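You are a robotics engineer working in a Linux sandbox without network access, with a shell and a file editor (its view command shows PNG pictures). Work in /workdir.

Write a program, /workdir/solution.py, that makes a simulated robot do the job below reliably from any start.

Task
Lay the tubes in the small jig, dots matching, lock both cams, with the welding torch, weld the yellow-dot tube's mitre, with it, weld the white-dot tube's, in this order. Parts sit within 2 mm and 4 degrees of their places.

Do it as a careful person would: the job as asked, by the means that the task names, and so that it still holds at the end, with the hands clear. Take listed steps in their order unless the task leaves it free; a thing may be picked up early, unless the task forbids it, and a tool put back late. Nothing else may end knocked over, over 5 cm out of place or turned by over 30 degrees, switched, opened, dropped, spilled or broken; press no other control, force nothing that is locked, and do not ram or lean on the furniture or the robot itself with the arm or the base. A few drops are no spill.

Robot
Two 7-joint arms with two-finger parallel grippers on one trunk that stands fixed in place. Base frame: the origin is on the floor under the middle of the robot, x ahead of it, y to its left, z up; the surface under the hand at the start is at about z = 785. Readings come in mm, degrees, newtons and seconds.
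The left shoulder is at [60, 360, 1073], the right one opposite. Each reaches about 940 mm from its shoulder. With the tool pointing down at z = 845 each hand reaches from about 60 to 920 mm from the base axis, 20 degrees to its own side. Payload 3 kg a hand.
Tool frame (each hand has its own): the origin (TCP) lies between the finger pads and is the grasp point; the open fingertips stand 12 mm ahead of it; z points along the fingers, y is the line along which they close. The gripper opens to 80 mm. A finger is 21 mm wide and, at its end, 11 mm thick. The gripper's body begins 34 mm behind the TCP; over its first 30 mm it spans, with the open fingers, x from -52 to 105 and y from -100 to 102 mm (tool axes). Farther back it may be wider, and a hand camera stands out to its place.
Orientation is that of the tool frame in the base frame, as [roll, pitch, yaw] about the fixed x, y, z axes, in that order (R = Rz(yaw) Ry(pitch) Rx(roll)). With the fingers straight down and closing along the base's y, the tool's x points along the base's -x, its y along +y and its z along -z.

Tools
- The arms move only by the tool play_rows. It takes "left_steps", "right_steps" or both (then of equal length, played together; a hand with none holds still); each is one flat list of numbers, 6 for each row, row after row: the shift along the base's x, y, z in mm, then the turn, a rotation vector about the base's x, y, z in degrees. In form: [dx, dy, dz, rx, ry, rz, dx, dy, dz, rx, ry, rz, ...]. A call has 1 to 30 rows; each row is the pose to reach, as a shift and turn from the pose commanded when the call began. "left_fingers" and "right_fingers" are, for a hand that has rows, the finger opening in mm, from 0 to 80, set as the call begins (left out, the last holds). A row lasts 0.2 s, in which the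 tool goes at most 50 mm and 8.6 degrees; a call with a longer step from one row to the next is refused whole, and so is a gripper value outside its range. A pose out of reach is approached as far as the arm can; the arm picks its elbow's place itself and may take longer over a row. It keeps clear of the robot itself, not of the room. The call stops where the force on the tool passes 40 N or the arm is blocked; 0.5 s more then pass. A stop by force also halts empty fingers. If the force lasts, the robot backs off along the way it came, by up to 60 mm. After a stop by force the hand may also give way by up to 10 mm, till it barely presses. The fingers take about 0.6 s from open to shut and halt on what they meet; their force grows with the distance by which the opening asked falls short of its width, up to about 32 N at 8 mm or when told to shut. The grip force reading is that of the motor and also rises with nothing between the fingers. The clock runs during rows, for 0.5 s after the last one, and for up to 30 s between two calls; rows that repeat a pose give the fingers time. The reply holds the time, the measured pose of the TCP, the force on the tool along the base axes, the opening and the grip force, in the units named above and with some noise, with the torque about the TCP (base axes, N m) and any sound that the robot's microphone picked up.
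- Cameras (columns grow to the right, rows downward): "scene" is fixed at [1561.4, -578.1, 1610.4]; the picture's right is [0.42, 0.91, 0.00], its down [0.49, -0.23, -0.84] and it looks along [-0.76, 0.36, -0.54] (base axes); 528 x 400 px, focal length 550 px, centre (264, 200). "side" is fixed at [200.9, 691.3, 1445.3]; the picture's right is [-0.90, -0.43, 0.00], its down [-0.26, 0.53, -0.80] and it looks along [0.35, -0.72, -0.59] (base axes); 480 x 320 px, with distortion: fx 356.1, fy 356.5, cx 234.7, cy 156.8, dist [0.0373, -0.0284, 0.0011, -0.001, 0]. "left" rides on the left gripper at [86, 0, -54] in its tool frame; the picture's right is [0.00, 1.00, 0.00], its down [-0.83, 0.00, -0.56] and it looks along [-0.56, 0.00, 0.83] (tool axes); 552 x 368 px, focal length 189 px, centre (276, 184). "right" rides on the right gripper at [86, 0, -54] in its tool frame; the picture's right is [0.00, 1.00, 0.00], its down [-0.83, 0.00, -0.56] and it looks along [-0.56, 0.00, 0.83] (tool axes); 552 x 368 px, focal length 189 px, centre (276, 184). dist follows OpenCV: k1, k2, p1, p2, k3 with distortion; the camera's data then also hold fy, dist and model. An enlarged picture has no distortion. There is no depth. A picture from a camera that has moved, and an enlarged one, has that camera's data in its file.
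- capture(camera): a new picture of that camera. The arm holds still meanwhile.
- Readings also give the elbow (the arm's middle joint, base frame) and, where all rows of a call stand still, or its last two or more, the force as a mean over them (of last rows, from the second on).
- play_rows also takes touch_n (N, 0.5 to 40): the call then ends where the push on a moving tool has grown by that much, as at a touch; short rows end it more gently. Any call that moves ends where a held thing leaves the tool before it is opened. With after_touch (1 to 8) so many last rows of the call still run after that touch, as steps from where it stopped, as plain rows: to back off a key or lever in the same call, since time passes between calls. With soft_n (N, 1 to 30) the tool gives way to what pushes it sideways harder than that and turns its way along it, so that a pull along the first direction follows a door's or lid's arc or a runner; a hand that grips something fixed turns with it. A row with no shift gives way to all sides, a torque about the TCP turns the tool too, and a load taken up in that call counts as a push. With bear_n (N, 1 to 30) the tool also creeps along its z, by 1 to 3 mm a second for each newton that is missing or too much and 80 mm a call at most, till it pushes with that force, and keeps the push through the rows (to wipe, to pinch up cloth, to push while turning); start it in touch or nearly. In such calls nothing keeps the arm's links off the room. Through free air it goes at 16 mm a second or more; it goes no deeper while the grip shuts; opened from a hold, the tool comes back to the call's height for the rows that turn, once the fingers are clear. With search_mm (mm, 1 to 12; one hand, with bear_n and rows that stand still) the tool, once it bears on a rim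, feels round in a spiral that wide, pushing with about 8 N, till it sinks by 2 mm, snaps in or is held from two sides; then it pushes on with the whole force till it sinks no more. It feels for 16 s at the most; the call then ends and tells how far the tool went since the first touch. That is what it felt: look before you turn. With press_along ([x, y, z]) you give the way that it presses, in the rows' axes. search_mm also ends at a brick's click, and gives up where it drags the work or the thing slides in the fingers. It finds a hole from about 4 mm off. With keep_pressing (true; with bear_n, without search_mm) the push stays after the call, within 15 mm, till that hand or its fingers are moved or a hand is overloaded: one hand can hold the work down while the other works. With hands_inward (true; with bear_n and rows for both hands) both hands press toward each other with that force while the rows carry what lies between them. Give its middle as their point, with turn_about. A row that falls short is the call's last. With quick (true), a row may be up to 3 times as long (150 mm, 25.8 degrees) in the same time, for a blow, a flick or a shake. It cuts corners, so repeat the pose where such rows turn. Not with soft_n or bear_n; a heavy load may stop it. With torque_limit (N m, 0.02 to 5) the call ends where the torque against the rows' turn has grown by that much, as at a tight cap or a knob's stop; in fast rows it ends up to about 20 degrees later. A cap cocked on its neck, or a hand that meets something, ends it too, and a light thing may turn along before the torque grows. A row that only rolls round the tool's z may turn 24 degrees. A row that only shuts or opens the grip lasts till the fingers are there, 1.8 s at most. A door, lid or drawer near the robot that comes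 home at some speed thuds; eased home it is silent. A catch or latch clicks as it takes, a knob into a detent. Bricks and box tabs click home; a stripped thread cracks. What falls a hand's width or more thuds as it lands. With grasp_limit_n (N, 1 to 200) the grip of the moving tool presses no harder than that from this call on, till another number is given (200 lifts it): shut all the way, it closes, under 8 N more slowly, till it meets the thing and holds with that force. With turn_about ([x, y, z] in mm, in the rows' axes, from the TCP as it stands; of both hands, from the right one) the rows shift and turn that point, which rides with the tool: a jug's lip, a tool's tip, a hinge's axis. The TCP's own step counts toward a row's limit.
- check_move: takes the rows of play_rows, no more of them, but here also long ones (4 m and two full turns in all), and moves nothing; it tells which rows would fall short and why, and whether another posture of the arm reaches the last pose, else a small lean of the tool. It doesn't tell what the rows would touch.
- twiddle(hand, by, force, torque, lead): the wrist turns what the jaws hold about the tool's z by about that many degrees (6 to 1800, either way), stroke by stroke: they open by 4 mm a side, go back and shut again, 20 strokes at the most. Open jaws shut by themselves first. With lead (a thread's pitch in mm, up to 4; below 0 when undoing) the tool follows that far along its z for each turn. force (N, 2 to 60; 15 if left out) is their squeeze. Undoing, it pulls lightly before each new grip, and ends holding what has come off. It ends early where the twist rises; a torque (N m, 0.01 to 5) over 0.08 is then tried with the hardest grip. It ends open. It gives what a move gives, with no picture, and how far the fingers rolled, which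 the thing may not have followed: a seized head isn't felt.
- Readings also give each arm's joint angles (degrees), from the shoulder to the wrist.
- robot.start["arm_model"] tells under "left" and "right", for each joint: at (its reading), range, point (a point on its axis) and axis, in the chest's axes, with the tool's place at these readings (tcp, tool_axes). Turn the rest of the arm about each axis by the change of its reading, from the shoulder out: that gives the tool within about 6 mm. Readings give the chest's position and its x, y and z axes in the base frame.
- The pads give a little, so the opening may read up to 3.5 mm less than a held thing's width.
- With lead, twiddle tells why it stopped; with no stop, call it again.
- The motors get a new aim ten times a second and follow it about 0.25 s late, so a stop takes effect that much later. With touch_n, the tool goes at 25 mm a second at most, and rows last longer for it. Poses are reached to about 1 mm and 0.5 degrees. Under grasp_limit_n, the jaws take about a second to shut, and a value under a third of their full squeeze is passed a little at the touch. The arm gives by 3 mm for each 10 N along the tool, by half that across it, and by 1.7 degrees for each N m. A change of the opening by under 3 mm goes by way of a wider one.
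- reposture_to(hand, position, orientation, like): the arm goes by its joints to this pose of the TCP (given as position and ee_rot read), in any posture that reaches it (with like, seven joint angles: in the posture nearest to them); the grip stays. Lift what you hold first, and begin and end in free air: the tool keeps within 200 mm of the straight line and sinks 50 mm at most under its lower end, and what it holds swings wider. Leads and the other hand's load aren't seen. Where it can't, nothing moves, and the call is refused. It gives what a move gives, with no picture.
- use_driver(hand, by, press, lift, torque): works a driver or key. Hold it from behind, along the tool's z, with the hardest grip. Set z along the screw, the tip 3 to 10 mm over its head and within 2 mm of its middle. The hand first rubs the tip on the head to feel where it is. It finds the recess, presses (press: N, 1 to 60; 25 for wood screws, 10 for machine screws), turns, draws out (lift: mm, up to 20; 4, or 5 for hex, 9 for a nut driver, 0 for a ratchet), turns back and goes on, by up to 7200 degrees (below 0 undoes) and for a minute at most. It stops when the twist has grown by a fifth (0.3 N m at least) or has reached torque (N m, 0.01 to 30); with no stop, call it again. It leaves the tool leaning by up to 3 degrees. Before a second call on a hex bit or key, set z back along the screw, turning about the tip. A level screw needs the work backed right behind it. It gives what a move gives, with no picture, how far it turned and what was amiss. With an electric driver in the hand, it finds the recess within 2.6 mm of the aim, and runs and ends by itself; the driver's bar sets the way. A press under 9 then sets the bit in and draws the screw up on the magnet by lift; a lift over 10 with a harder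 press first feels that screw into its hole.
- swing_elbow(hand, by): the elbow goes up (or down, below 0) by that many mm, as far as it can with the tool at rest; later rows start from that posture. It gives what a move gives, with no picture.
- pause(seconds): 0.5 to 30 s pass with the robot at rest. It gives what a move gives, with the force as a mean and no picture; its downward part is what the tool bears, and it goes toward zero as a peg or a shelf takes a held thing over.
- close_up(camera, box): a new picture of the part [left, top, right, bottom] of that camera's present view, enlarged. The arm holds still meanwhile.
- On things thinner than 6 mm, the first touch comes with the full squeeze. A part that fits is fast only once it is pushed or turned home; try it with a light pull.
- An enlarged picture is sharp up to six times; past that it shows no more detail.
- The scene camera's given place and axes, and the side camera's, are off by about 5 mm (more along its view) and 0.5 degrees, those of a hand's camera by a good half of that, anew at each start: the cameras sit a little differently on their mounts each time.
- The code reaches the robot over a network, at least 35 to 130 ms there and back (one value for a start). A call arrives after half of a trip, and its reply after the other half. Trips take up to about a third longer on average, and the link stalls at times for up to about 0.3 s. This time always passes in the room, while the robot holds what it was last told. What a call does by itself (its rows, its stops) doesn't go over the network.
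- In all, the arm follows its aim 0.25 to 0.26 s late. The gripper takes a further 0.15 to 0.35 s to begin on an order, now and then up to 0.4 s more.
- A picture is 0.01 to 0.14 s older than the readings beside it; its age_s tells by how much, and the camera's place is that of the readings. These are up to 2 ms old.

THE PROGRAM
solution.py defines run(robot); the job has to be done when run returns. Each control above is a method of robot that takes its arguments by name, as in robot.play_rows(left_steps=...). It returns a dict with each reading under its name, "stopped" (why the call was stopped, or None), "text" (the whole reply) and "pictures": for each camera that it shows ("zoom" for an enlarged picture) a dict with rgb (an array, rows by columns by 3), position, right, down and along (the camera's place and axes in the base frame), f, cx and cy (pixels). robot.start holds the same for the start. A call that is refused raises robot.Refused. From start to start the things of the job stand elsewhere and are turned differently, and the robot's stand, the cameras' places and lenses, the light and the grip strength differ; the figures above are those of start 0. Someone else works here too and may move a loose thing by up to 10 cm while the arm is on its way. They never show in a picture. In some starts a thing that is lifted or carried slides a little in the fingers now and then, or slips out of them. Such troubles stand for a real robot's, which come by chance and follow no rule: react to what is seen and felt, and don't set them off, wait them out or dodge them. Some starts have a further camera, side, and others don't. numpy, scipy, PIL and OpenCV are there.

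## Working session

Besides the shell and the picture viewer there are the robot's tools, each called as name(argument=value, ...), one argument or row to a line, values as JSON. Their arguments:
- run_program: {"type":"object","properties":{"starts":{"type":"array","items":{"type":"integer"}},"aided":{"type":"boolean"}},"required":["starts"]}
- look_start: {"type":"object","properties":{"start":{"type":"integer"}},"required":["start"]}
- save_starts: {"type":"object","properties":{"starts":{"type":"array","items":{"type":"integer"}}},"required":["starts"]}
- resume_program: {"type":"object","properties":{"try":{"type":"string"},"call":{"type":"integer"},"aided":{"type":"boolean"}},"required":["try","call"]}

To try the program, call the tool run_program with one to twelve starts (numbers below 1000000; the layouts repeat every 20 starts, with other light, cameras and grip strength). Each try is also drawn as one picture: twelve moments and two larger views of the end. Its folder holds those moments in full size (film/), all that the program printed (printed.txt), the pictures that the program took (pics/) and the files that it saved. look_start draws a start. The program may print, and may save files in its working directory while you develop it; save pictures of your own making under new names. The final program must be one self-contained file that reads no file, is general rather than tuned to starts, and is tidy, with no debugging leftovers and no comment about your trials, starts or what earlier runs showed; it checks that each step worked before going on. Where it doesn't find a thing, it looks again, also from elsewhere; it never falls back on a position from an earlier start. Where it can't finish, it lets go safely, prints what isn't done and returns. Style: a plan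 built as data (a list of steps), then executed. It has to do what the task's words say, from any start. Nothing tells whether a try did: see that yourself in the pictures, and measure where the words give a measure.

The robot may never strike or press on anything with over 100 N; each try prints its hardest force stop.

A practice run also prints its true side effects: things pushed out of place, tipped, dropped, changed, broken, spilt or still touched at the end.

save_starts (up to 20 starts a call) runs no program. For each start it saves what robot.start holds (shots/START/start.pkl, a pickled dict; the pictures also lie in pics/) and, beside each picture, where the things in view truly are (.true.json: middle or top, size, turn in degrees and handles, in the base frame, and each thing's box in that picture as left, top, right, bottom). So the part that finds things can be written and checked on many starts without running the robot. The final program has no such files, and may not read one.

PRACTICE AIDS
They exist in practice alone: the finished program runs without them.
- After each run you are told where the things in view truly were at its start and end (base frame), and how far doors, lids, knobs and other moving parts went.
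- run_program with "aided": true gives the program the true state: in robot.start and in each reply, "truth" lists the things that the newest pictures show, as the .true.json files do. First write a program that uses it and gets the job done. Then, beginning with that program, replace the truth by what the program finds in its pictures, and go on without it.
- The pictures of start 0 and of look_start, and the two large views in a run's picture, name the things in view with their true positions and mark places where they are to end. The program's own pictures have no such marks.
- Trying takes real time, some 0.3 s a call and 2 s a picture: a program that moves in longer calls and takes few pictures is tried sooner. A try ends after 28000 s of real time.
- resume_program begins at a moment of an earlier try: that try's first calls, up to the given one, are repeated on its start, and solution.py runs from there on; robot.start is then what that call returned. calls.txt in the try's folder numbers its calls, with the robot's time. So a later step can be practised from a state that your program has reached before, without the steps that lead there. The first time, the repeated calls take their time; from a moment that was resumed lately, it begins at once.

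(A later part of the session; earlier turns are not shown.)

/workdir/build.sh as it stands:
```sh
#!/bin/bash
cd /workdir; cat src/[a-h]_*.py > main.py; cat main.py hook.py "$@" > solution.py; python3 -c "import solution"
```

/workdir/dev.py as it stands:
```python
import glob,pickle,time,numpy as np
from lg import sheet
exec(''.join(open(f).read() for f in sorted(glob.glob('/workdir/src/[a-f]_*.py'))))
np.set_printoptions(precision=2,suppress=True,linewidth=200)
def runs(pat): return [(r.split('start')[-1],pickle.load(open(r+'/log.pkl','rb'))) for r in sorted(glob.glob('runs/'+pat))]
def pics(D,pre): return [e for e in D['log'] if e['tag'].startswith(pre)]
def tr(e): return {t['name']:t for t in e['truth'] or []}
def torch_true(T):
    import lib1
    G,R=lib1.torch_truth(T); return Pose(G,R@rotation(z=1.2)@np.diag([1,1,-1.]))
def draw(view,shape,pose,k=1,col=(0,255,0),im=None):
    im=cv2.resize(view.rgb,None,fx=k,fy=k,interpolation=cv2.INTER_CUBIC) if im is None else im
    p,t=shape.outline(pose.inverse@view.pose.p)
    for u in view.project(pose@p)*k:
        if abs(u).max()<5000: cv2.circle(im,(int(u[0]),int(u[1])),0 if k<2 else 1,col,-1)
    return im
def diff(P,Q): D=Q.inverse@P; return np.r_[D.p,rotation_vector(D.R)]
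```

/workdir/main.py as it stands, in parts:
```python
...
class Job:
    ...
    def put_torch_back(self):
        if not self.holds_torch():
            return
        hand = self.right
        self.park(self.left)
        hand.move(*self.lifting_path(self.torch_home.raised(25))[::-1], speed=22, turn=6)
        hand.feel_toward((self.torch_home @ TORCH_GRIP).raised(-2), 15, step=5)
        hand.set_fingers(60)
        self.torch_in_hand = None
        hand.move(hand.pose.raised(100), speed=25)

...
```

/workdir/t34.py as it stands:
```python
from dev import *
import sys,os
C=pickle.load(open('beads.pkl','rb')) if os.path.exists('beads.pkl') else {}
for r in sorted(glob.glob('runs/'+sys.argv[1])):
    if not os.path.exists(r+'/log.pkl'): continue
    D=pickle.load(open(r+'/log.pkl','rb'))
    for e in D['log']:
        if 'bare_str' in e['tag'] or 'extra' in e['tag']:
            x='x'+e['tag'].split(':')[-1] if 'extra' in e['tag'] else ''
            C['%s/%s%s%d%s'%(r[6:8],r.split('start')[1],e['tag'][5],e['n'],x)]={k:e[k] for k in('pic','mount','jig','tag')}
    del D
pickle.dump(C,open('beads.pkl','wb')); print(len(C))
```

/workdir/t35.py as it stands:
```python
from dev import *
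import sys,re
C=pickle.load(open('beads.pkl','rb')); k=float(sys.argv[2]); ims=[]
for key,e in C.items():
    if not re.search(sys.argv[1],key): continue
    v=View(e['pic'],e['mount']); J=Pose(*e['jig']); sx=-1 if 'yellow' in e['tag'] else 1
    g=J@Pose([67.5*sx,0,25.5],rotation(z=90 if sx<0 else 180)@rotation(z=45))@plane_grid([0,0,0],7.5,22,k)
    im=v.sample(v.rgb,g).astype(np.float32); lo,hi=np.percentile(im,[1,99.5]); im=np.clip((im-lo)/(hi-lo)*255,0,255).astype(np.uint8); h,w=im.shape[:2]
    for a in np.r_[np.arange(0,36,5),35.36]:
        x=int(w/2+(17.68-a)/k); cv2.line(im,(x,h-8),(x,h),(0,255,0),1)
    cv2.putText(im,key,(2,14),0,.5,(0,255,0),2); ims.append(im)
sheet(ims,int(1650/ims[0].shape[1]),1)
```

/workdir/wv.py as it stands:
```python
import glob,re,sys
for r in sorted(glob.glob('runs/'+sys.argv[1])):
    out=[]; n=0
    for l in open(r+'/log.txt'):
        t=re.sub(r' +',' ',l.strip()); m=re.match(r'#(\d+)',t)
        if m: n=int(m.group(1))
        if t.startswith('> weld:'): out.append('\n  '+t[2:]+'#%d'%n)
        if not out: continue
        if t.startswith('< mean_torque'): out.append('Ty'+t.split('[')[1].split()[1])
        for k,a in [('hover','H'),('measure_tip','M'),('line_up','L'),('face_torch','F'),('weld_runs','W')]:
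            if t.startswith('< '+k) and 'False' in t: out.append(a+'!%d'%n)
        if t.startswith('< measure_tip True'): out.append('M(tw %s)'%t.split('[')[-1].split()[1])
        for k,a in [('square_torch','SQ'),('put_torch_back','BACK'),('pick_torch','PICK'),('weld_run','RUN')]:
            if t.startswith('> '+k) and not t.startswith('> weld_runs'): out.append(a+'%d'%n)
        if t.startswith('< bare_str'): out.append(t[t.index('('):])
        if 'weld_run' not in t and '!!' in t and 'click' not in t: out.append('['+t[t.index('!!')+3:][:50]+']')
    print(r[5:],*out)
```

View /workdir/v/m.png

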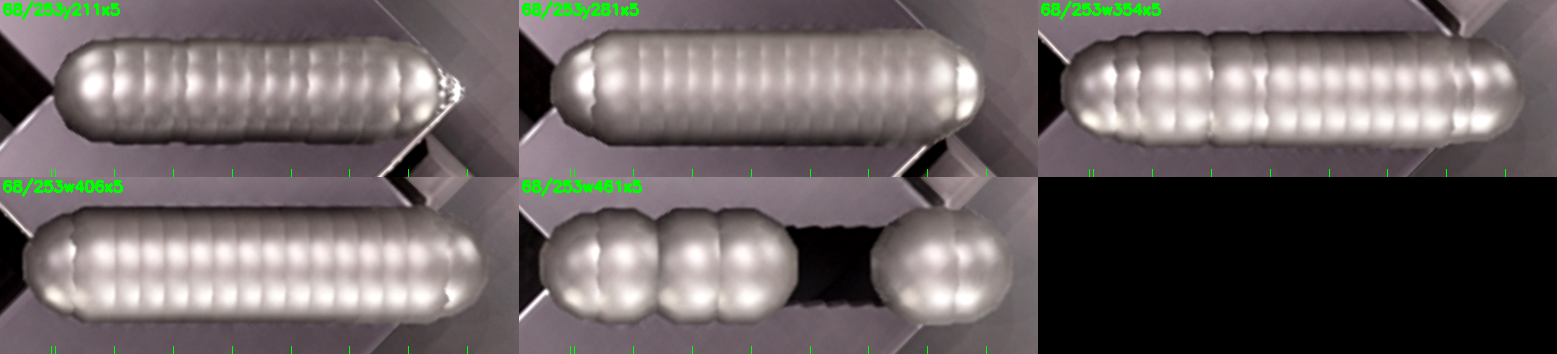

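```bash
cd /workdir && sed -i 's/^FILLING_RUN = .*/FILLING_RUN = (1.5, DIAGONAL - 1.5, 3.0, 0)/' src/h_job.py && sed -n 305,402p src/h_job.py && cat src/g_arms.py
```

```text
            else:
                tried = pose
        raise Setback(f'the {part.name} could not be seated')

    def stray_parts(self):
        """The laid parts that none of three looks shows in their places."""
        unseen = [part for part in PARTS if part in self.seated]
        for yaw, slant in [(-90, 45), (-60, 25), (-125, 25)]:
            if unseen:
                view = self.left.look(self.jig @ [0, 40, SECTION], 170, yaw, slant)
                unseen = [part for part in unseen if not self.is_seated(part, view)]
        return unseen

    def restore_parts(self):
        for part in self.stray_parts():
            self.seated.discard(part)
            self.last_touched = [self.jig @ part.seat.p]
            self.lay(part)

    # ------------------------------------------------------------ locking the cams

    def lock(self, cam):
        hand = self.left

        def grip(angle):
            return self.jig @ cam.knob(angle) @ Pose([0, 0, 3.5], rotation(z=90 - 90 * cam.side) @ DOWN)

        def seen_angle():
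            return cam_angle(hand.picture(), self.jig, cam)[0]

        hand.untwist()
        hand.travel(grip(0).at_height(CLEAR_Z), fingers=30)
        for _ in range(3):
            angle = max(seen_angle(), 0.0)
            if angle > 87:
                return
            hand.move(grip(angle).raised(25), exact=True)
            if hand.feel_toward(grip(angle), 8, step=5) < 3:
                hand.set_fingers(0)
                if 14 < hand.gap < 21:
                    hand.follow([grip(a) for a in np.linspace(angle, 91.5, 29)] + [grip(91.5)])
                hand.set_fingers(30)
            hand.move(hand.pose.at_height(CLEAR_Z), speed=25)
        if seen_angle() <= 84:
            raise Setback(f'the {cam.colour} cam did not lock')

    def check_parts(self):
        strays = self.stray_parts()
        if strays:
            raise Setback(f'the {strays[0].name} is off its place')
        self.park(self.left)

    # ------------------------------------------------------------ handling the torch

    def find_torch(self):
        middle = self.jig @ [-30, -230, 15]
        for yaw, slant in [(20, 8), (80, 15), (-40, 15)]:
            view = self.right.look(middle, 400, yaw, slant, radius=290)
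            pose, quality = search_torch([view], middle, 220, 240)
            if quality > 0.42:
                return pose
        return None

    def holds_torch(self):
        return self.torch_in_hand is not None and abs(self.right.gap - 2 * HANDLE_RADIUS + 2.5) < 4

    def pick_torch(self):
        hand = self.right
        self.torch_in_hand = self.screw_in_hand = None
        self.park(self.left)
        pose = self.find_torch()
        if pose is None:
            return
        pose = Pose(pose.p, torch_turn(pose.yaw, 0, 0))
        hand.travel((pose @ TORCH_GRIP).raised(55), fingers=60)
        view = hand.picture()
        pose, _ = fit([Edges(view, 3.0)], HANDLE, pose, (4, 3, 0, 0, 0, 2))
        pose, quality = fit([Edges(view, 1.5)], HANDLE, pose, (2, 1, 0, 0, 0, 0.5))
        if quality < 0.4:
            return
        hand.move((pose @ TORCH_GRIP).raised(35))
        if hand.feel_toward(pose @ TORCH_GRIP, 10, step=5) < 4:
            hand.set_fingers(0)
            self.torch_in_hand = TORCH_GRIP.inverse
        if self.holds_torch():
            self.torch_home = self.torch_home or pose
            hand.move(*self.lifting_path(pose), speed=22, turn=6)
        if not self.holds_torch():
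            hand.set_fingers(60)

    def lifting_path(self, rest):
        """Tool poses that take the torch from where it rests to the plain stance."""
        place, swing = (rest @ TORCH_GRIP).p, wrap(self.jig.yaw + PLAIN_STANCE[0] - rest.yaw)
        return [Pose(place + [0, 0, rise], torch_turn(rest.yaw + share * swing, pitch, roll) @ TORCH_GRIP.R)
                for rise, share, pitch, roll in (SHEDDING_LIFT if self.cable_on_jig else PLAIN_LIFT)]

    def track_torch(self):
        """Follow the torch in the fingers by the screw on its handle; False if it has to be measured anew."""


# ---------------------------------------------------------------- the arms

class Setback(Exception):
    """A step could not be done."""


MAX_ROWS = 30
CLEAR_Z = TABLE_Z + 120.0
WRIST = np.array([0.0, 0.0, -207.0])


def viewpoint(target, distance, yaw, slant, above):
    """Tool pose whose camera sees `target` `slant` degrees off the vertical and `above` its own axis."""
    R = rotation(z=yaw) @ rotation(y=CAMERA_PITCH - slant - above) @ DOWN
    sight = rotation(z=yaw) @ rotation(y=-slant) @ [0.0, 0.0, -1.0]
    return Pose(target - distance * sight - R @ CAMERA_IN_TOOL.p, R)


class Rig:
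    """The robot and its latest readings."""

    def __init__(self, robot):
        self.robot, self.readings = robot, robot.start
        self.left, self.right = Hand(self, 'left'), Hand(self, 'right')

    def play(self, paths, **options):
        """Run one call along {hand: poses}; False if it was stopped."""
        for hand, poses in paths.items():
            now = hand.pose
            rows = [np.r_[pose.p - now.p, rotation_vector(pose.R @ now.R.T)] for pose in poses]
            options[hand.side + '_steps'] = np.concatenate(rows).tolist()
        self.readings = self.robot.play_rows(**options)
        return not self.readings['stopped']


class Hand:
    """One arm with its gripper and camera."""

    def __init__(self, rig, side):
        self.rig, self.side, self.sign = rig, side, 1 if side == 'left' else -1
        self.shoulder = np.array(rig.readings['chest position']) + [60.0, 360.0 * self.sign, 0.0]
        self.mount = np.zeros(7)

    def reading(self, name):
        return self.rig.readings[f'{self.side}_{name}']

    @property
    def pose(self):
        turn = Rotation.from_euler('xyz', self.reading('ee_rot'), degrees=True)
        return Pose(self.reading('position'), turn.as_matrix())

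    @property
    def gap(self):
        return self.reading('finger_gap')

    def azimuth(self, point):
        return bearing(point - self.shoulder)

    def wrist_roll(self, pose):
        """About what the last joint reads at a pose, within the turn that it can make."""
        return wrap(self.sign * (bearing(pose.R[:, 1]) - 90 - self.azimuth(pose.p)) + 45) - 45

    def wrist_strain(self, pose):
        """How far, in degrees, the last joint is from the middle of its range at a pose."""
        return abs(self.wrist_roll(pose) + 45)

    def spare_reach(self, pose):
        """How far, in mm, the arm is from being stretched at a pose."""
        wrist = pose @ WRIST - self.shoulder
        along = wrist @ pose.R[:, 2]
        return 719.0 - np.hypot(along, norm(wrist - along * pose.R[:, 2]) - 88.0)

    def route(self, goals, speed, turn):
        """Rows through the goals, easing into each, the way round that the wrist allows."""
        start, rows = self.pose, []
        joint = self.reading('joint angles')[6]
        roll = joint + wrap(self.wrist_roll(start) - joint)
        for goal in goals:
            spin = wrap(bearing(goal.R[:, 1]) - bearing(start.R[:, 1]))
            roll += self.sign * (spin - self.azimuth(goal.p) + self.azimuth(start.p))
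            if abs(spin) > 30:
                unwind = 360 * round((self.wrist_roll(goal) - roll) / 360)
                roll, spin = roll + unwind, spin + self.sign * unwind
            tilt = rotation_vector(rotation(z=-spin) @ goal.R @ start.R.T)
            count = int(1.5 * max(norm(goal.p - start.p) / speed, (abs(spin) + norm(tilt)) / turn)) + 1
            for t in np.arange(1, count + 1) / count:
                s = t * t * (3 - 2 * t)
                rows.append(Pose(start.p + s * (goal.p - start.p),
                                 rotation(z=s * spin) @ rotation(*(s * tilt)) @ start.R))
            start = goal
        return rows

    def follow(self, rows, fingers=None, **options):
        """Play any number of rows; False if they were stopped or the arm fell well short."""
        if fingers is not None:
            options[self.side + '_fingers'] = fingers
        calls = -(-len(rows) // MAX_ROWS)
        size = -(-len(rows) // calls)
        for first in range(0, len(rows), size):
            chunk = rows[first:first + size]
            distance, angle = self.pose.gap_to(chunk[0])
            if distance > 49 or angle > 8.5:
                chunk = (self.route(chunk[:1], 45, 8) + chunk[1:])[:MAX_ROWS]
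            if not self.rig.play({self: chunk}, **options) or not self.is_at(chunk[-1], 15, 8):
                return False
        return True

    def is_at(self, pose, distance, angle):
        return all(np.less(self.pose.gap_to(pose), (distance, angle)))

    def move(self, *goals, speed=45.0, turn=8.0, exact=False, **options):
        """Go through the goals in straight lines; False if the hand didn't get there."""
        arrived = self.follow(self.route(goals, speed, turn) + [goals[-1]], **options)
        for _ in range(2 if exact else 0):
            if arrived and not self.is_at(goals[-1], 0.4, 0.2):
                arrived = self.follow([goals[-1]] * 2, **options)
        return arrived

    def feel_toward(self, goal, force, step=3.0):
        """Go slowly toward a pose till something is touched; returns the distance left."""
        start = self.pose
        count = int(norm(goal.p - start.p) / step) + 1
        self.follow([Pose(start.p + (goal.p - start.p) * (k + 1) / count, goal.R) for k in range(count)],
                    touch_n=force)
        return norm(goal.p - self.pose.p)

    def set_fingers(self, opening):
        self.follow([self.pose] * 4, fingers=opening)

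    def travel(self, goal, **options):
        """Take the empty hand to a pose, passing over what stands on the table."""
        start = self.pose
        stops = [pose.at_height(CLEAR_Z) for pose in (start, goal) if pose.p[2] < CLEAR_Z - 5]
        arrived = self.move(*stops, goal, **options)
        if self.rig.readings['stopped']:
            raise Setback(f'the {self.side} arm met something on its way')
        return arrived

    def reposture(self, goal, wrist):
        """Reach a pose by way of the joints, elbow on top and the last three near `wrist`; False if refused."""
        like = [-self.sign * self.azimuth(goal @ WRIST), 20, 0, 110, *wrist]
        try:
            self.rig.readings = self.rig.robot.reposture_to(
                hand=self.side, position=goal.p.tolist(), like=like,
                orientation=Rotation.from_matrix(goal.R).as_euler('xyz', degrees=True).tolist())
        except self.rig.robot.Refused:
            return False
        return True

    def straighten(self, goal):
        """Reach a pose high up, fingers down, in the arm's plain posture; False if refused."""
        self.move(self.pose.at_height(max(self.pose.p[2], goal.p[2])))
        return self.reposture(goal, [0, 55, self.wrist_roll(goal)])

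    def untwist(self):
        """Bring the arm back to its plain posture if the shoulder or the forearm has wound up."""
        _, _, shoulder, _, forearm, _, _ = self.reading('joint angles')
        if abs(shoulder) > 60 or abs(forearm) > 100:
            self.straighten(self.pose.at_height(max(self.pose.p[2], CLEAR_Z + 100)))

    def raise_elbow(self):
        """Swing the elbow back up if it has sunk to the side."""
        if abs(self.reading('joint angles')[2]) > 55:
            self.rig.readings = self.rig.robot.swing_elbow(hand=self.side, by=150)

    def rest(self):
        self.rig.readings = self.rig.robot.pause(seconds=0.5)

    def mean_torque(self, count=6):
        """The torque on the resting tool, in its own axes."""
        total = np.zeros(3)
        for _ in range(count):
            self.rest()
            total += self.reading('ft_torque')
        return total / count @ self.pose.R

    def picture(self, around=None, radius=0.0):
        """A view from rest: the whole picture, or enlarged to a ball round a point."""
        self.rest()
        if around is None:
            return View(self.rig.robot.capture(camera=self.side)['pictures'][self.side], self.mount)
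        ball = (self.pose @ CAMERA_IN_TOOL).inverse @ (around + radius * np.vstack([np.eye(3), -np.eye(3)]))
        pixels = np.clip(ball[:, :2] / np.maximum(ball[:, 2:], 1) * 189.3 + [276, 184], 0, [552, 368])
        if np.ptp(pixels, axis=0).min() < 20:
            return self.picture()
        box = np.r_[pixels.min(0), pixels.max(0)].astype(int).tolist()
        return View(self.rig.robot.close_up(camera=self.side, box=box)['pictures']['zoom'], self.mount)

    def look(self, target, distance, yaw, slant, radius=None, above=15.0):
        """Go to a viewpoint, drawn in if it is out of reach, and take a picture."""
        goal = viewpoint(target, distance, yaw, slant, above)
        while self.spare_reach(goal) < 20:
            goal = goal.shifted(10 * unit(self.shoulder - goal.p))
        self.travel(goal)
        return self.picture(target, radius) if radius else self.picture()
```

```bash
cd /workdir && sed -i 's/hand.feel_toward((self.torch_home @ TORCH_GRIP).raised(-2), 15, step=5)/hand.feel_toward((self.torch_home @ TORCH_GRIP).raised(-2), 15)/' src/h_job.py && ./build.sh && python3 -m pyflakes main.py; awk 'length>120' main.py | wc -l
```

```text
0
python3.13: No module named pyflakes
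```

run_program(
  starts=[270,271,272,273,274,275,281,289],
)

```text
start 270: the program ran to its end; ended at 534 s after 320 calls; force stops 0; side effects: none; picture: runs/069_start270/film.png
truly, at the start (base frame, mm): mitred bar middle [603.0, 272.0, 797.0], turned 104.0 degrees; yellow-dot tube middle [582.0, 437.0, 797.0], turned -164.0 degrees; white-dot tube middle [591.0, 357.0, 797.0], turned -170.0 degrees; welding torch middle [631.0, -313.0, 802.0], turned 3.0 degrees; torch trigger middle [640.0, -292.0, 802.0], turned to -0.0 degrees (shut 0.0, open 8.0); yellow cam lever middle [610.0, 110.0, 811.0], turned to 90.0 degrees (shut 0.0, open 90.0)
truly, at the end (base frame, mm): mitred bar middle [665.0, -38.0, 807.0], turned -90.0 degrees; yellow-dot tube middle [598.0, 20.0, 807.0], turned -90.0 degrees; white-dot tube middle [733.0, 20.0, 807.0], turned -90.0 degrees; welding torch middle [635.0, -313.0, 802.0], turned 7.0 degrees; gas nozzle middle [535.0, -448.0, 802.0], turned 7.0 degrees; torch trigger middle [642.0, -292.0, 802.0], turned to -0.0 degrees (shut 0.0, open 8.0); butt joint plate middle [814.0, 440.0, 787.0], turned -90.0 degrees; yellow cam lever middle [598.0, 122.0, 811.0], turned to 2.2 degrees (shut 0.0, open 90.0); butt joint plate middle [866.0, 440.0, 787.0], turned -90.0 degrees; white cam lever middle [733.0, 122.0, 811.0], turned to 0.1 degrees (shut 0.0, open 90.0); earth magnet middle [540.0, -813.0, 816.0], turned -90.0 degrees
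truly, parts that move: torch trigger turns from 0 (shut) to 8 (open) degrees: -0 at the start, -0 to 1.7 on the way, -0 at the end; yellow cam lever turns from 0 (shut) to 90 (open) degrees: 90 at the start, 2.2 to 90 on the way, 2.2 at the end; white cam lever turns from 0 (shut) to 90 (open) degrees: 90 at the start, 0.1 to 90 on the way, 0.1 at the end; near clamp arm turns from 0 (shut) to 85 (open) degrees: 1.3 at the start, 1.3 to 1.3 on the way, 1.3 at the end; wire speed dial turns from 0 (shut) to 240 (open) degrees: 120 at the start, 120 to 120 on the way, 120 at the end; near clamp handle turns from 0 (shut) to 60 (open) degrees: -0 at the start, -0 to -0 on the way, -0 at the end; first ram pusher slides from 0 (shut) to 25 (open) mm: 21.7 at the start, 21.7 to 21.7 on the way, 21.7 at the end
The job is done.

start 271: the program ran to its end; ended at 502 s after 280 calls; force stops 0; side effects: none; picture: runs/069_start271/film.png
truly, at the start (base frame, mm): mitred bar middle [487.0, 61.0, 797.0], turned -85.0 degrees; yellow-dot tube middle [488.0, 260.0, 797.0], turned 162.0 degrees; white-dot tube middle [457.0, 171.0, 797.0], turned -161.0 degrees; welding torch middle [478.0, -424.0, 802.0], turned 1.0 degrees; butt joint plate middle [664.0, 290.0, 787.0], turned -90.0 degrees; channel offcut middle [710.0, 56.0, 810.0], turned -92.0 degrees; butt joint plate middle [716.0, 290.0, 787.0], turned -90.0 degrees; channel offcut middle [710.0, -21.0, 810.0], turned -90.0 degrees; white cam lever middle [570.0, -40.0, 811.0], turned to 90.0 degrees (shut 0.0, open 90.0); yellow cam lever middle [460.0, -40.0, 811.0], turned to 90.0 degrees (shut 0.0, open 90.0); angle bracket middle [687.0, -150.0, 804.0], turned -90.0 degrees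; fillet base plate middle [670.0, -150.0, 787.0], turned -90.0 degrees; torch trigger middle [487.0, -404.0, 802.0], turned to -0.0 degrees (shut 0.0, open 8.0); box section offcut middle [730.0, 492.0, 812.0], turned 0.0 degrees; square tube middle [864.0, 462.0, 865.0], turned 0.0 degrees
truly, at the end (base frame, mm): mitred bar middle [515.0, -188.0, 807.0], turned -90.0 degrees; yellow-dot tube middle [448.0, -130.0, 807.0], turned -90.0 degrees; white-dot tube middle [582.0, -130.0, 807.0], turned -90.0 degrees; welding torch middle [479.0, -425.0, 802.0], turned 2.0 degrees; torch trigger middle [487.0, -405.0, 802.0], turned to -0.0 degrees (shut 0.0, open 8.0); box section offcut middle [730.0, 492.0, 812.0], turned 0.0 degrees; gas nozzle middle [370.0, -553.0, 802.0], turned 2.0 degrees; butt joint plate middle [664.0, 290.0, 787.0], turned -90.0 degrees; torch cable middle [811.0, -474.0, 852.0]; butt joint plate middle [716.0, 290.0, 787.0], turned -90.0 degrees; near clamp arm middle [869.0, -381.0, 900.0], turned to 1.3 degrees (shut 0.0, open 85.0); square tube middle [864.0, 462.0, 865.0], turned 0.0 degrees; square tube middle [867.0, 483.0, 865.0], turned 0.0 degrees; near clamp handle middle [901.0, -381.0, 950.0], turned to -0.0 degrees (shut 0.0, open 60.0); first ram pusher middle [852.0, -566.0, 877.0], slid to 21.7 (shut 0.0, open 25.0); square tube middle [870.0, 504.0, 865.0], turned 0.0 degrees
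truly, parts that move: white cam lever turns from 0 (shut) to 90 (open) degrees: 90 at the start, 0.4 to 90 on the way, 0.4 at the end; yellow cam lever turns from 0 (shut) to 90 (open) degrees: 90 at the start, -0 to 90 on the way, -0 at the end; torch trigger turns from 0 (shut) to 8 (open) degrees: -0 at the start, -0 to 2.3 on the way, -0 at the end; near clamp arm turns from 0 (shut) to 85 (open) degrees: 1.3 at the start, 1.3 to 1.3 on the way, 1.3 at the end; near clamp handle turns from 0 (shut) to 60 (open) degrees: -0 at the start, -0 to -0 on the way, -0 at the end; first ram pusher slides from 0 (shut) to 25 (open) mm: 21.7 at the start, 21.7 to 21.7 on the way, 21.7 at the end
The job is done.

start 272: the program ran to its end; ended at 589 s after 356 calls; force stops 0; side effects: none; picture: runs/069_start272/film.png
truly, at the start (base frame, mm): mitred bar middle [525.0, 149.0, 797.0], turned -105.0 degrees; yellow-dot tube middle [481.0, 287.0, 797.0], turned 97.0 degrees; white-dot tube middle [598.0, 304.0, 797.0], turned 53.0 degrees; welding torch middle [492.0, -374.0, 801.0], turned -3.0 degrees; white cam lever middle [570.0, 10.0, 811.0], turned to 90.0 degrees (shut 0.0, open 90.0); yellow cam lever middle [460.0, 10.0, 811.0], turned to 90.0 degrees (shut 0.0, open 90.0); angle bracket middle [687.0, -100.0, 804.0], turned -90.0 degrees; fillet base plate middle [670.0, -100.0, 787.0], turned -90.0 degrees; channel offcut middle [710.0, 29.0, 810.0], turned -90.0 degrees; torch trigger middle [503.0, -355.0, 801.0], turned to -0.0 degrees (shut 0.0, open 8.0); near frame rail middle [846.0, -58.0, 869.0], turned -90.0 degrees; butt joint plate middle [664.0, 340.0, 787.0], turned -90.0 degrees; channel offcut middle [710.0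, 106.0, 810.0], turned -92.0 degrees; butt joint plate middle [716.0, 340.0, 787.0], turned -90.0 degrees; box section offcut middle [730.0, 542.0, 812.0], turned 0.0 degrees; near clamp arm middle [869.0, -331.0, 900.0], turned to 1.3 degrees (shut 0.0, open 85.0)
truly, at the end (base frame, mm): mitred bar middle [515.0, -138.0, 807.0], turned -90.0 degrees; yellow-dot tube middle [448.0, -80.0, 807.0], turned -90.0 degrees; white-dot tube middle [583.0, -80.0, 807.0], turned -90.0 degrees; welding torch middle [486.0, -383.0, 802.0], turned -1.0 degrees; torch trigger middle [496.0, -363.0, 802.0], turned to -0.0 degrees (shut 0.0, open 8.0); gas nozzle middle [368.0, -503.0, 802.0], turned -1.0 degrees; butt joint plate middle [664.0, 340.0, 787.0], turned -90.0 degrees; box section offcut middle [730.0, 542.0, 812.0], turned 0.0 degrees; butt joint plate middle [716.0, 340.0, 787.0], turned -90.0 degrees; torch cable middle [818.0, -403.0, 851.0]; first ram pusher middle [852.0, -516.0, 877.0], slid to 21.7 (shut 0.0, open 25.0); near clamp arm middle [869.0, -331.0, 900.0], turned to 1.3 degrees (shut 0.0, open 85.0); square tube middle [864.0, 512.0, 865.0], turned 0.0 degrees; square tube middle [867.0, 533.0, 865.0], turned 0.0 degrees; near clamp handle middle [901.0, -331.0, 950.0], turned to -0.0 degrees (shut 0.0, open 60.0); tube offcut middle [738.0, -670.0, 800.0], turned -35.0 degrees
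truly, parts that move: white cam lever turns from 0 (shut) to 90 (open) degrees: 90 at the start, 0.7 to 90 on the way, 0.7 at the end; yellow cam lever turns from 0 (shut) to 90 (open) degrees: 90 at the start, -0 to 90 on the way, -0 at the end; torch trigger turns from 0 (shut) to 8 (open) degrees: -0 at the start, -0 to 1 on the way, -0 at the end; near clamp arm turns from 0 (shut) to 85 (open) degrees: 1.3 at the start, 1.3 to 1.3 on the way, 1.3 at the end; first ram pusher slides from 0 (shut) to 25 (open) mm: 21.7 at the start, 21.7 to 21.7 on the way, 21.7 at the end; near clamp handle turns from 0 (shut) to 60 (open) degrees: -0 at the start, -0 to -0 on the way, -0 at the end
The job is done.

start 273: the program ran to its end; ended at 480 s after 271 calls; force stops 0; side effects: none; picture: runs/069_start273/film.png
truly, at the start (base frame, mm): mitred bar middle [474.0, 244.0, 797.0], turned -85.0 degrees; yellow-dot tube middle [541.0, 296.0, 797.0], turned 5.0 degrees; white-dot tube middle [488.0, 378.0, 797.0], turned 31.0 degrees; welding torch middle [533.0, -293.0, 801.0], turned -1.0 degrees; yellow cam lever middle [510.0, 110.0, 811.0], turned to 90.0 degrees (shut 0.0, open 90.0); angle bracket middle [737.0, 0.0, 804.0], turned -90.0 degrees; fillet base plate middle [720.0, 0.0, 787.0], turned -90.0 degrees; white cam lever middle [620.0, 110.0, 811.0], turned to 90.0 degrees (shut 0.0, open 90.0); near clamp handle middle [951.0, -231.0, 950.0], turned to -0.0 degrees (shut 0.0, open 60.0); near frame rail middle [896.0, 42.0, 869.0], turned -90.0 degrees; near clamp arm middle [919.0, -231.0, 900.0], turned to 1.3 degrees (shut 0.0, open 85.0); channel offcut middle [760.0, 129.0, 810.0], turned -90.0 degrees; torch trigger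 middle [543.0, -273.0, 802.0], turned to -0.0 degrees (shut 0.0, open 8.0); butt joint plate middle [714.0, 440.0, 787.0], turned -90.0 degrees; channel offcut middle [760.0, 206.0, 810.0], turned -92.0 degrees; torch cable middle [904.0, -282.0, 861.0]
truly, at the end (base frame, mm): mitred bar middle [565.0, -38.0, 807.0], turned -90.0 degrees; yellow-dot tube middle [498.0, 20.0, 807.0], turned -90.0 degrees; white-dot tube middle [632.0, 20.0, 807.0], turned -90.0 degrees; welding torch middle [537.0, -293.0, 802.0], turned 3.0 degrees; gas nozzle middle [430.0, -423.0, 802.0], turned 3.0 degrees; torch trigger middle [546.0, -273.0, 802.0], turned to -0.0 degrees (shut 0.0, open 8.0); butt joint plate middle [714.0, 440.0, 787.0], turned -90.0 degrees; butt joint plate middle [766.0, 440.0, 787.0], turned -90.0 degrees; tube offcut middle [788.0, -570.0, 800.0], turned -35.0 degrees; box section offcut middle [780.0, 642.0, 812.0], turned 0.0 degrees; channel offcut middle [760.0, 206.0, 810.0], turned -92.0 degrees; yellow cam lever middle [498.0, 122.0, 811.0], turned to 0.0 degrees (shut 0.0, open 90.0); first ram pusher middle [902.0, -416.0, 877.0], slid to 21.7 (shut 0.0, open 25.0); tube offcut middle [785.0, -640.0, 800.0], turned -25.0 degrees; wire speed dial middle [666.0, -824.0, 1004.0], turned to 120.0 degrees (shut 0.0, open 240.0); white cam lever middle [633.0, 122.0, 811.0], turned to -0.0 degrees (shut 0.0, open 90.0)
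truly, parts that move: yellow cam lever turns from 0 (shut) to 90 (open) degrees: 90 at the start, -0 to 90 on the way, 0 at the end; white cam lever turns from 0 (shut) to 90 (open) degrees: 90 at the start, -0 to 90 on the way, -0 at the end; near clamp handle turns from 0 (shut) to 60 (open) degrees: -0 at the start, -0 to -0 on the way, -0 at the end; near clamp arm turns from 0 (shut) to 85 (open) degrees: 1.3 at the start, 1.3 to 1.3 on the way, 1.3 at the end; torch trigger turns from 0 (shut) to 8 (open) degrees: -0 at the start, -0 to 2 on the way, -0 at the end; first ram pusher slides from 0 (shut) to 25 (open) mm: 21.7 at the start, 21.7 to 21.7 on the way, 21.7 at the end; wire speed dial turns from 0 (shut) to 240 (open) degrees: 120 at the start, 120 to 120 on the way, 120 at the end
The job is done.

start 274: the program ran to its end; ended at 720 s after 409 calls; force stops 1, the hardest at 40 N; side effects: none; picture: runs/069_start274/film.png
truly, at the start (base frame, mm): mitred bar middle [558.0, 69.0, 797.0], turned 96.0 degrees; yellow-dot tube middle [629.0, 191.0, 797.0], turned -116.0 degrees; white-dot tube middle [541.0, 309.0, 797.0], turned -99.0 degrees; welding torch middle [530.0, -464.0, 802.0], turned 2.0 degrees; torch trigger middle [539.0, -443.0, 802.0], turned to -0.0 degrees (shut 0.0, open 8.0); butt joint plate middle [714.0, 290.0, 787.0], turned -90.0 degrees; yellow cam lever middle [510.0, -40.0, 811.0], turned to 90.0 degrees (shut 0.0, open 90.0); angle bracket middle [737.0, -150.0, 804.0], turned -90.0 degrees; fillet base plate middle [720.0, -150.0, 787.0], turned -90.0 degrees; white cam lever middle [620.0, -40.0, 811.0], turned to 90.0 degrees (shut 0.0, open 90.0); butt joint plate middle [766.0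, 290.0, 787.0], turned -90.0 degrees; channel offcut middle [760.0, 56.0, 810.0], turned -92.0 degrees; near clamp arm middle [919.0, -381.0, 900.0], turned to 1.3 degrees (shut 0.0, open 85.0); near clamp handle middle [951.0, -381.0, 950.0], turned to -0.0 degrees (shut 0.0, open 60.0)
truly, at the end (base frame, mm): mitred bar middle [565.0, -188.0, 807.0], turned -90.0 degrees; yellow-dot tube middle [498.0, -130.0, 807.0], turned -90.0 degrees; white-dot tube middle [632.0, -130.0, 807.0], turned -90.0 degrees; welding torch middle [527.0, -467.0, 802.0], turned 6.0 degrees; torch trigger middle [535.0, -446.0, 802.0], turned to -0.0 degrees (shut 0.0, open 8.0); gas nozzle middle [426.0, -601.0, 802.0], turned 6.0 degrees; box section offcut middle [780.0, 492.0, 812.0], turned 0.0 degrees; butt joint plate middle [714.0, 290.0, 787.0], turned -90.0 degrees; butt joint plate middle [766.0, 290.0, 787.0], turned -90.0 degrees; torch cable middle [877.0, -416.0, 858.0]; near clamp arm middle [919.0, -381.0, 900.0], turned to 1.3 degrees (shut 0.0, open 85.0); square tube middle [914.0, 461.0, 865.0], turned 0.0 degrees; first ram pusher middle [902.0, -566.0, 877.0], slid to 21.7 (shut 0.0, open 25.0); square tube middle [917.0, 483.0, 865.0], turned 0.0 degrees; near clamp handle middle [951.0, -381.0, 950.0], turned to -0.0 degrees (shut 0.0, open 60.0); square tube middle [920.0, 504.0, 865.0], turned 0.0 degrees
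truly, parts that move: torch trigger turns from 0 (shut) to 8 (open) degrees: -0 at the start, -0 to 1.5 on the way, -0 at the end; yellow cam lever turns from 0 (shut) to 90 (open) degrees: 90 at the start, 0.3 to 90 on the way, 0.3 at the end; white cam lever turns from 0 (shut) to 90 (open) degrees: 90 at the start, -0 to 90 on the way, 0 at the end; near clamp arm turns from 0 (shut) to 85 (open) degrees: 1.3 at the start, 1.3 to 1.3 on the way, 1.3 at the end; near clamp handle turns from 0 (shut) to 60 (open) degrees: -0 at the start, -0 to -0 on the way, -0 at the end; first ram pusher slides from 0 (shut) to 25 (open) mm: 21.7 at the start, 21.7 to 21.7 on the way, 21.7 at the end
The job is done.

start 275: the program ran to its end; ended at 528 s after 294 calls; force stops 0; side effects: none; picture: runs/069_start275/film.png
truly, at the start (base frame, mm): mitred bar middle [540.0, 216.0, 797.0], turned 117.0 degrees; yellow-dot tube middle [632.0, 310.0, 797.0], turned -172.0 degrees; white-dot tube middle [550.0, 415.0, 797.0], turned -38.0 degrees; welding torch middle [585.0, -348.0, 801.0], turned 2.0 degrees; yellow cam lever middle [560.0, 60.0, 811.0], turned to 90.0 degrees (shut 0.0, open 90.0); white cam lever middle [670.0, 60.0, 811.0], turned to 90.0 degrees (shut 0.0, open 90.0); torch trigger middle [594.0, -328.0, 801.0], turned to -0.0 degrees (shut 0.0, open 8.0)
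truly, at the end (base frame, mm): mitred bar middle [615.0, -88.0, 807.0], turned -90.0 degrees; yellow-dot tube middle [548.0, -30.0, 807.0], turned -90.0 degrees; white-dot tube middle [682.0, -30.0, 807.0], turned -90.0 degrees; welding torch middle [590.0, -349.0, 802.0], turned 6.0 degrees; gas nozzle middle [489.0, -483.0, 802.0], turned 6.0 degrees; torch trigger middle [598.0, -328.0, 802.0], turned to -0.0 degrees (shut 0.0, open 8.0); butt joint plate middle [764.0, 390.0, 787.0], turned -90.0 degrees; butt joint plate middle [816.0, 390.0, 787.0], turned -90.0 degrees; box section offcut middle [830.0, 592.0, 812.0], turned 0.0 degrees; tube offcut middle [838.0, -620.0, 800.0], turned -35.0 degrees; yellow cam lever middle [548.0, 72.0, 811.0], turned to 0.6 degrees (shut 0.0, open 90.0)
truly, parts that move: yellow cam lever turns from 0 (shut) to 90 (open) degrees: 90 at the start, 0.6 to 90 on the way, 0.6 at the end; white cam lever turns from 0 (shut) to 90 (open) degrees: 90 at the start, -0 to 90 on the way, -0 at the end; torch trigger turns from 0 (shut) to 8 (open) degrees: -0 at the start, -0 to 1.7 on the way, -0 at the end; near clamp arm turns from 0 (shut) to 85 (open) degrees: 1.3 at the start, 1.3 to 1.3 on the way, 1.3 at the end; first ram pusher slides from 0 (shut) to 25 (open) mm: 21.7 at the start, 21.7 to 21.7 on the way, 21.7 at the end; near clamp handle turns from 0 (shut) to 60 (open) degrees: -0 at the start, -0 to -0 on the way, -0 at the end
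The job is done.

start 281: the program ran to its end; ended at 550 s after 352 calls; force stops 0; side effects: none; picture: runs/069_start281/film.png
truly, at the start (base frame, mm): mitred bar middle [435.0, 112.0, 797.0], turned -89.0 degrees; yellow-dot tube middle [464.0, 188.0, 797.0], turned -10.0 degrees; white-dot tube middle [350.0, 308.0, 797.0], turned 63.0 degrees; welding torch middle [436.0, -430.0, 800.0], turned -3.0 degrees; near clamp handle middle [851.0, -331.0, 950.0], turned to -0.0 degrees (shut 0.0, open 60.0); near clamp arm middle [819.0, -331.0, 900.0], turned to 1.3 degrees (shut 0.0, open 85.0); torch cable middle [531.0, -333.0, 822.0]; angle bracket middle [637.0, -100.0, 804.0], turned -90.0 degrees; near frame rail middle [795.0, -58.0, 869.0], turned -90.0 degrees; first ram pusher middle [802.0, -516.0, 877.0], slid to 21.7 (shut 0.0, open 25.0); fillet base plate middle [620.0, -100.0, 787.0], turned -90.0 degrees; channel offcut middle [660.0, 106.0, 810.0], turned -92.0 degrees; butt joint plate middle [614.0, 340.0, 787.0], turned -90.0 degrees; yellow cam lever middle [410.0, 10.0, 811.0], turned to 90.0 degrees (shut 0.0, open 90.0); white cam lever middle [520.0, 10.0, 811.0], turned to 90.0 degrees (shut 0.0, open 90.0); torch trigger middle [447.0, -410.0, 800.0], turned to -0.0 degrees (shut 0.0, open 8.0)
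truly, at the end (base frame, mm): mitred bar middle [465.0, -138.0, 807.0], turned -90.0 degrees; yellow-dot tube middle [398.0, -80.0, 807.0], turned -90.0 degrees; white-dot tube middle [533.0, -80.0, 807.0], turned -90.0 degrees; welding torch middle [439.0, -433.0, 799.0], turned -2.0 degrees; torch cable middle [527.0, -338.0, 825.0]; torch trigger middle [449.0, -413.0, 800.0], turned to -0.0 degrees (shut 0.0, open 8.0); butt joint plate middle [614.0, 340.0, 787.0], turned -90.0 degrees; box section offcut middle [680.0, 542.0, 812.0], turned 0.0 degrees; butt joint plate middle [666.0, 340.0, 787.0], turned -90.0 degrees; first ram pusher middle [802.0, -516.0, 877.0], slid to 21.7 (shut 0.0, open 25.0); near clamp arm middle [819.0, -331.0, 900.0], turned to 1.3 degrees (shut 0.0, open 85.0); square tube middle [814.0, 511.0, 865.0], turned 0.0 degrees; near clamp handle middle [851.0, -331.0, 950.0], turned to -0.0 degrees (shut 0.0, open 60.0); square tube middle [817.0, 533.0, 865.0], turned 0.0 degrees; square tube middle [820.0, 554.0, 865.0], turned 0.0 degrees; gas nozzle middle [319.0, -551.0, 796.0], turned -2.0 degrees
truly, parts that move: near clamp handle turns from 0 (shut) to 60 (open) degrees: -0 at the start, -0 to -0 on the way, -0 at the end; near clamp arm turns from 0 (shut) to 85 (open) degrees: 1.3 at the start, 1.3 to 1.3 on the way, 1.3 at the end; first ram pusher slides from 0 (shut) to 25 (open) mm: 21.7 at the start, 21.7 to 21.7 on the way, 21.7 at the end; yellow cam lever turns from 0 (shut) to 90 (open) degrees: 90 at the start, 1.1 to 90 on the way, 1.1 at the end; white cam lever turns from 0 (shut) to 90 (open) degrees: 90 at the start, 0.4 to 90 on the way, 0.4 at the end; torch trigger turns from 0 (shut) to 8 (open) degrees: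 -0 at the start, -0 to 1.3 on the way, -0 at the end
The job is done.

start 289: the program ran to its end; ended at 1676 s after 999 calls; force stops 0; side effects: none; picture: runs/069_start289/film.png
truly, at the start (base frame, mm): mitred bar middle [649.0, 206.0, 797.0], turned -90.0 degrees; yellow-dot tube middle [624.0, 283.0, 797.0], turned -11.0 degrees; white-dot tube middle [627.0, 400.0, 797.0], turned 8.0 degrees; welding torch middle [643.0, -355.0, 801.0], turned -5.0 degrees; yellow cam lever middle [610.0, 60.0, 811.0], turned to 90.0 degrees (shut 0.0, open 90.0); torch cable middle [717.0, -277.0, 824.0]; torch trigger middle [655.0, -336.0, 801.0], turned to -0.0 degrees (shut 0.0, open 8.0); white cam lever middle [720.0, 60.0, 811.0], turned to 90.0 degrees (shut 0.0, open 90.0); angle bracket middle [837.0, -50.0, 804.0], turned -90.0 degrees; fillet base plate middle [820.0, -50.0, 787.0], turned -90.0 degrees
truly, at the end (base frame, mm): mitred bar middle [665.0, -88.0, 807.0], turned -90.0 degrees; yellow-dot tube middle [598.0, -30.0, 807.0], turned -90.0 degrees; white-dot tube middle [732.0, -30.0, 807.0], turned -90.0 degrees; welding torch middle [640.0, -360.0, 801.0], turned -6.0 degrees; gas nozzle middle [514.0, -472.0, 800.0], turned -6.0 degrees; torch trigger middle [651.0, -342.0, 802.0], turned to -0.0 degrees (shut 0.0, open 8.0); torch cable middle [701.0, -294.0, 823.0]; butt joint plate middle [814.0, 390.0, 787.0], turned -90.0 degrees; butt joint plate middle [866.0, 390.0, 787.0], turned -90.0 degrees; yellow cam lever middle [598.0, 72.0, 811.0], turned to 0.8 degrees (shut 0.0, open 90.0)
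truly, parts that move: yellow cam lever turns from 0 (shut) to 90 (open) degrees: 90 at the start, 0.8 to 90 on the way, 0.8 at the end; torch trigger turns from 0 (shut) to 8 (open) degrees: -0 at the start, -0 to 4.5 on the way, -0 at the end; white cam lever turns from 0 (shut) to 90 (open) degrees: 90 at the start, -0 to 90 on the way, 0 at the end; near clamp arm turns from 0 (shut) to 85 (open) degrees: 1.3 at the start, 1.3 to 1.3 on the way, 1.3 at the end; near clamp handle turns from 0 (shut) to 60 (open) degrees: -0 at the start, -0 to -0 on the way, -0 at the end; first ram pusher slides from 0 (shut) to 25 (open) mm: 21.7 at the start, 21.7 to 21.7 on the way, 21.7 at the end
Could not weld the yellow-dot tube's mitre: the yellow-dot tube's mitre could not be welded.
Not done: weld the yellow-dot tube's mitre; weld the white-dot tube's mitre; put the torch back.
```

```bash
cd /workdir; python3 t34.py '069*'; python3 t35.py '^69' 0.11; python3 wv.py '069_start289' | cut -c1-200 | head -120
```

```text
230
069_start289 
  weld:yellow#278 Ty-0.04 M(tw 2.) RUN321 RUN327 ((0.50 3.30)) Ty-0.01 SQ354 Ty-0.03 SQ374 Ty-0.05 SQ394 Ty-0.03 SQ414 Ty-0.01 SQ434 Ty-0.02 SQ454 Ty-0.01 SQ474 Ty0.01 H!493 Ty-0.04 Ty-0.01 SQ518 Ty-0
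```

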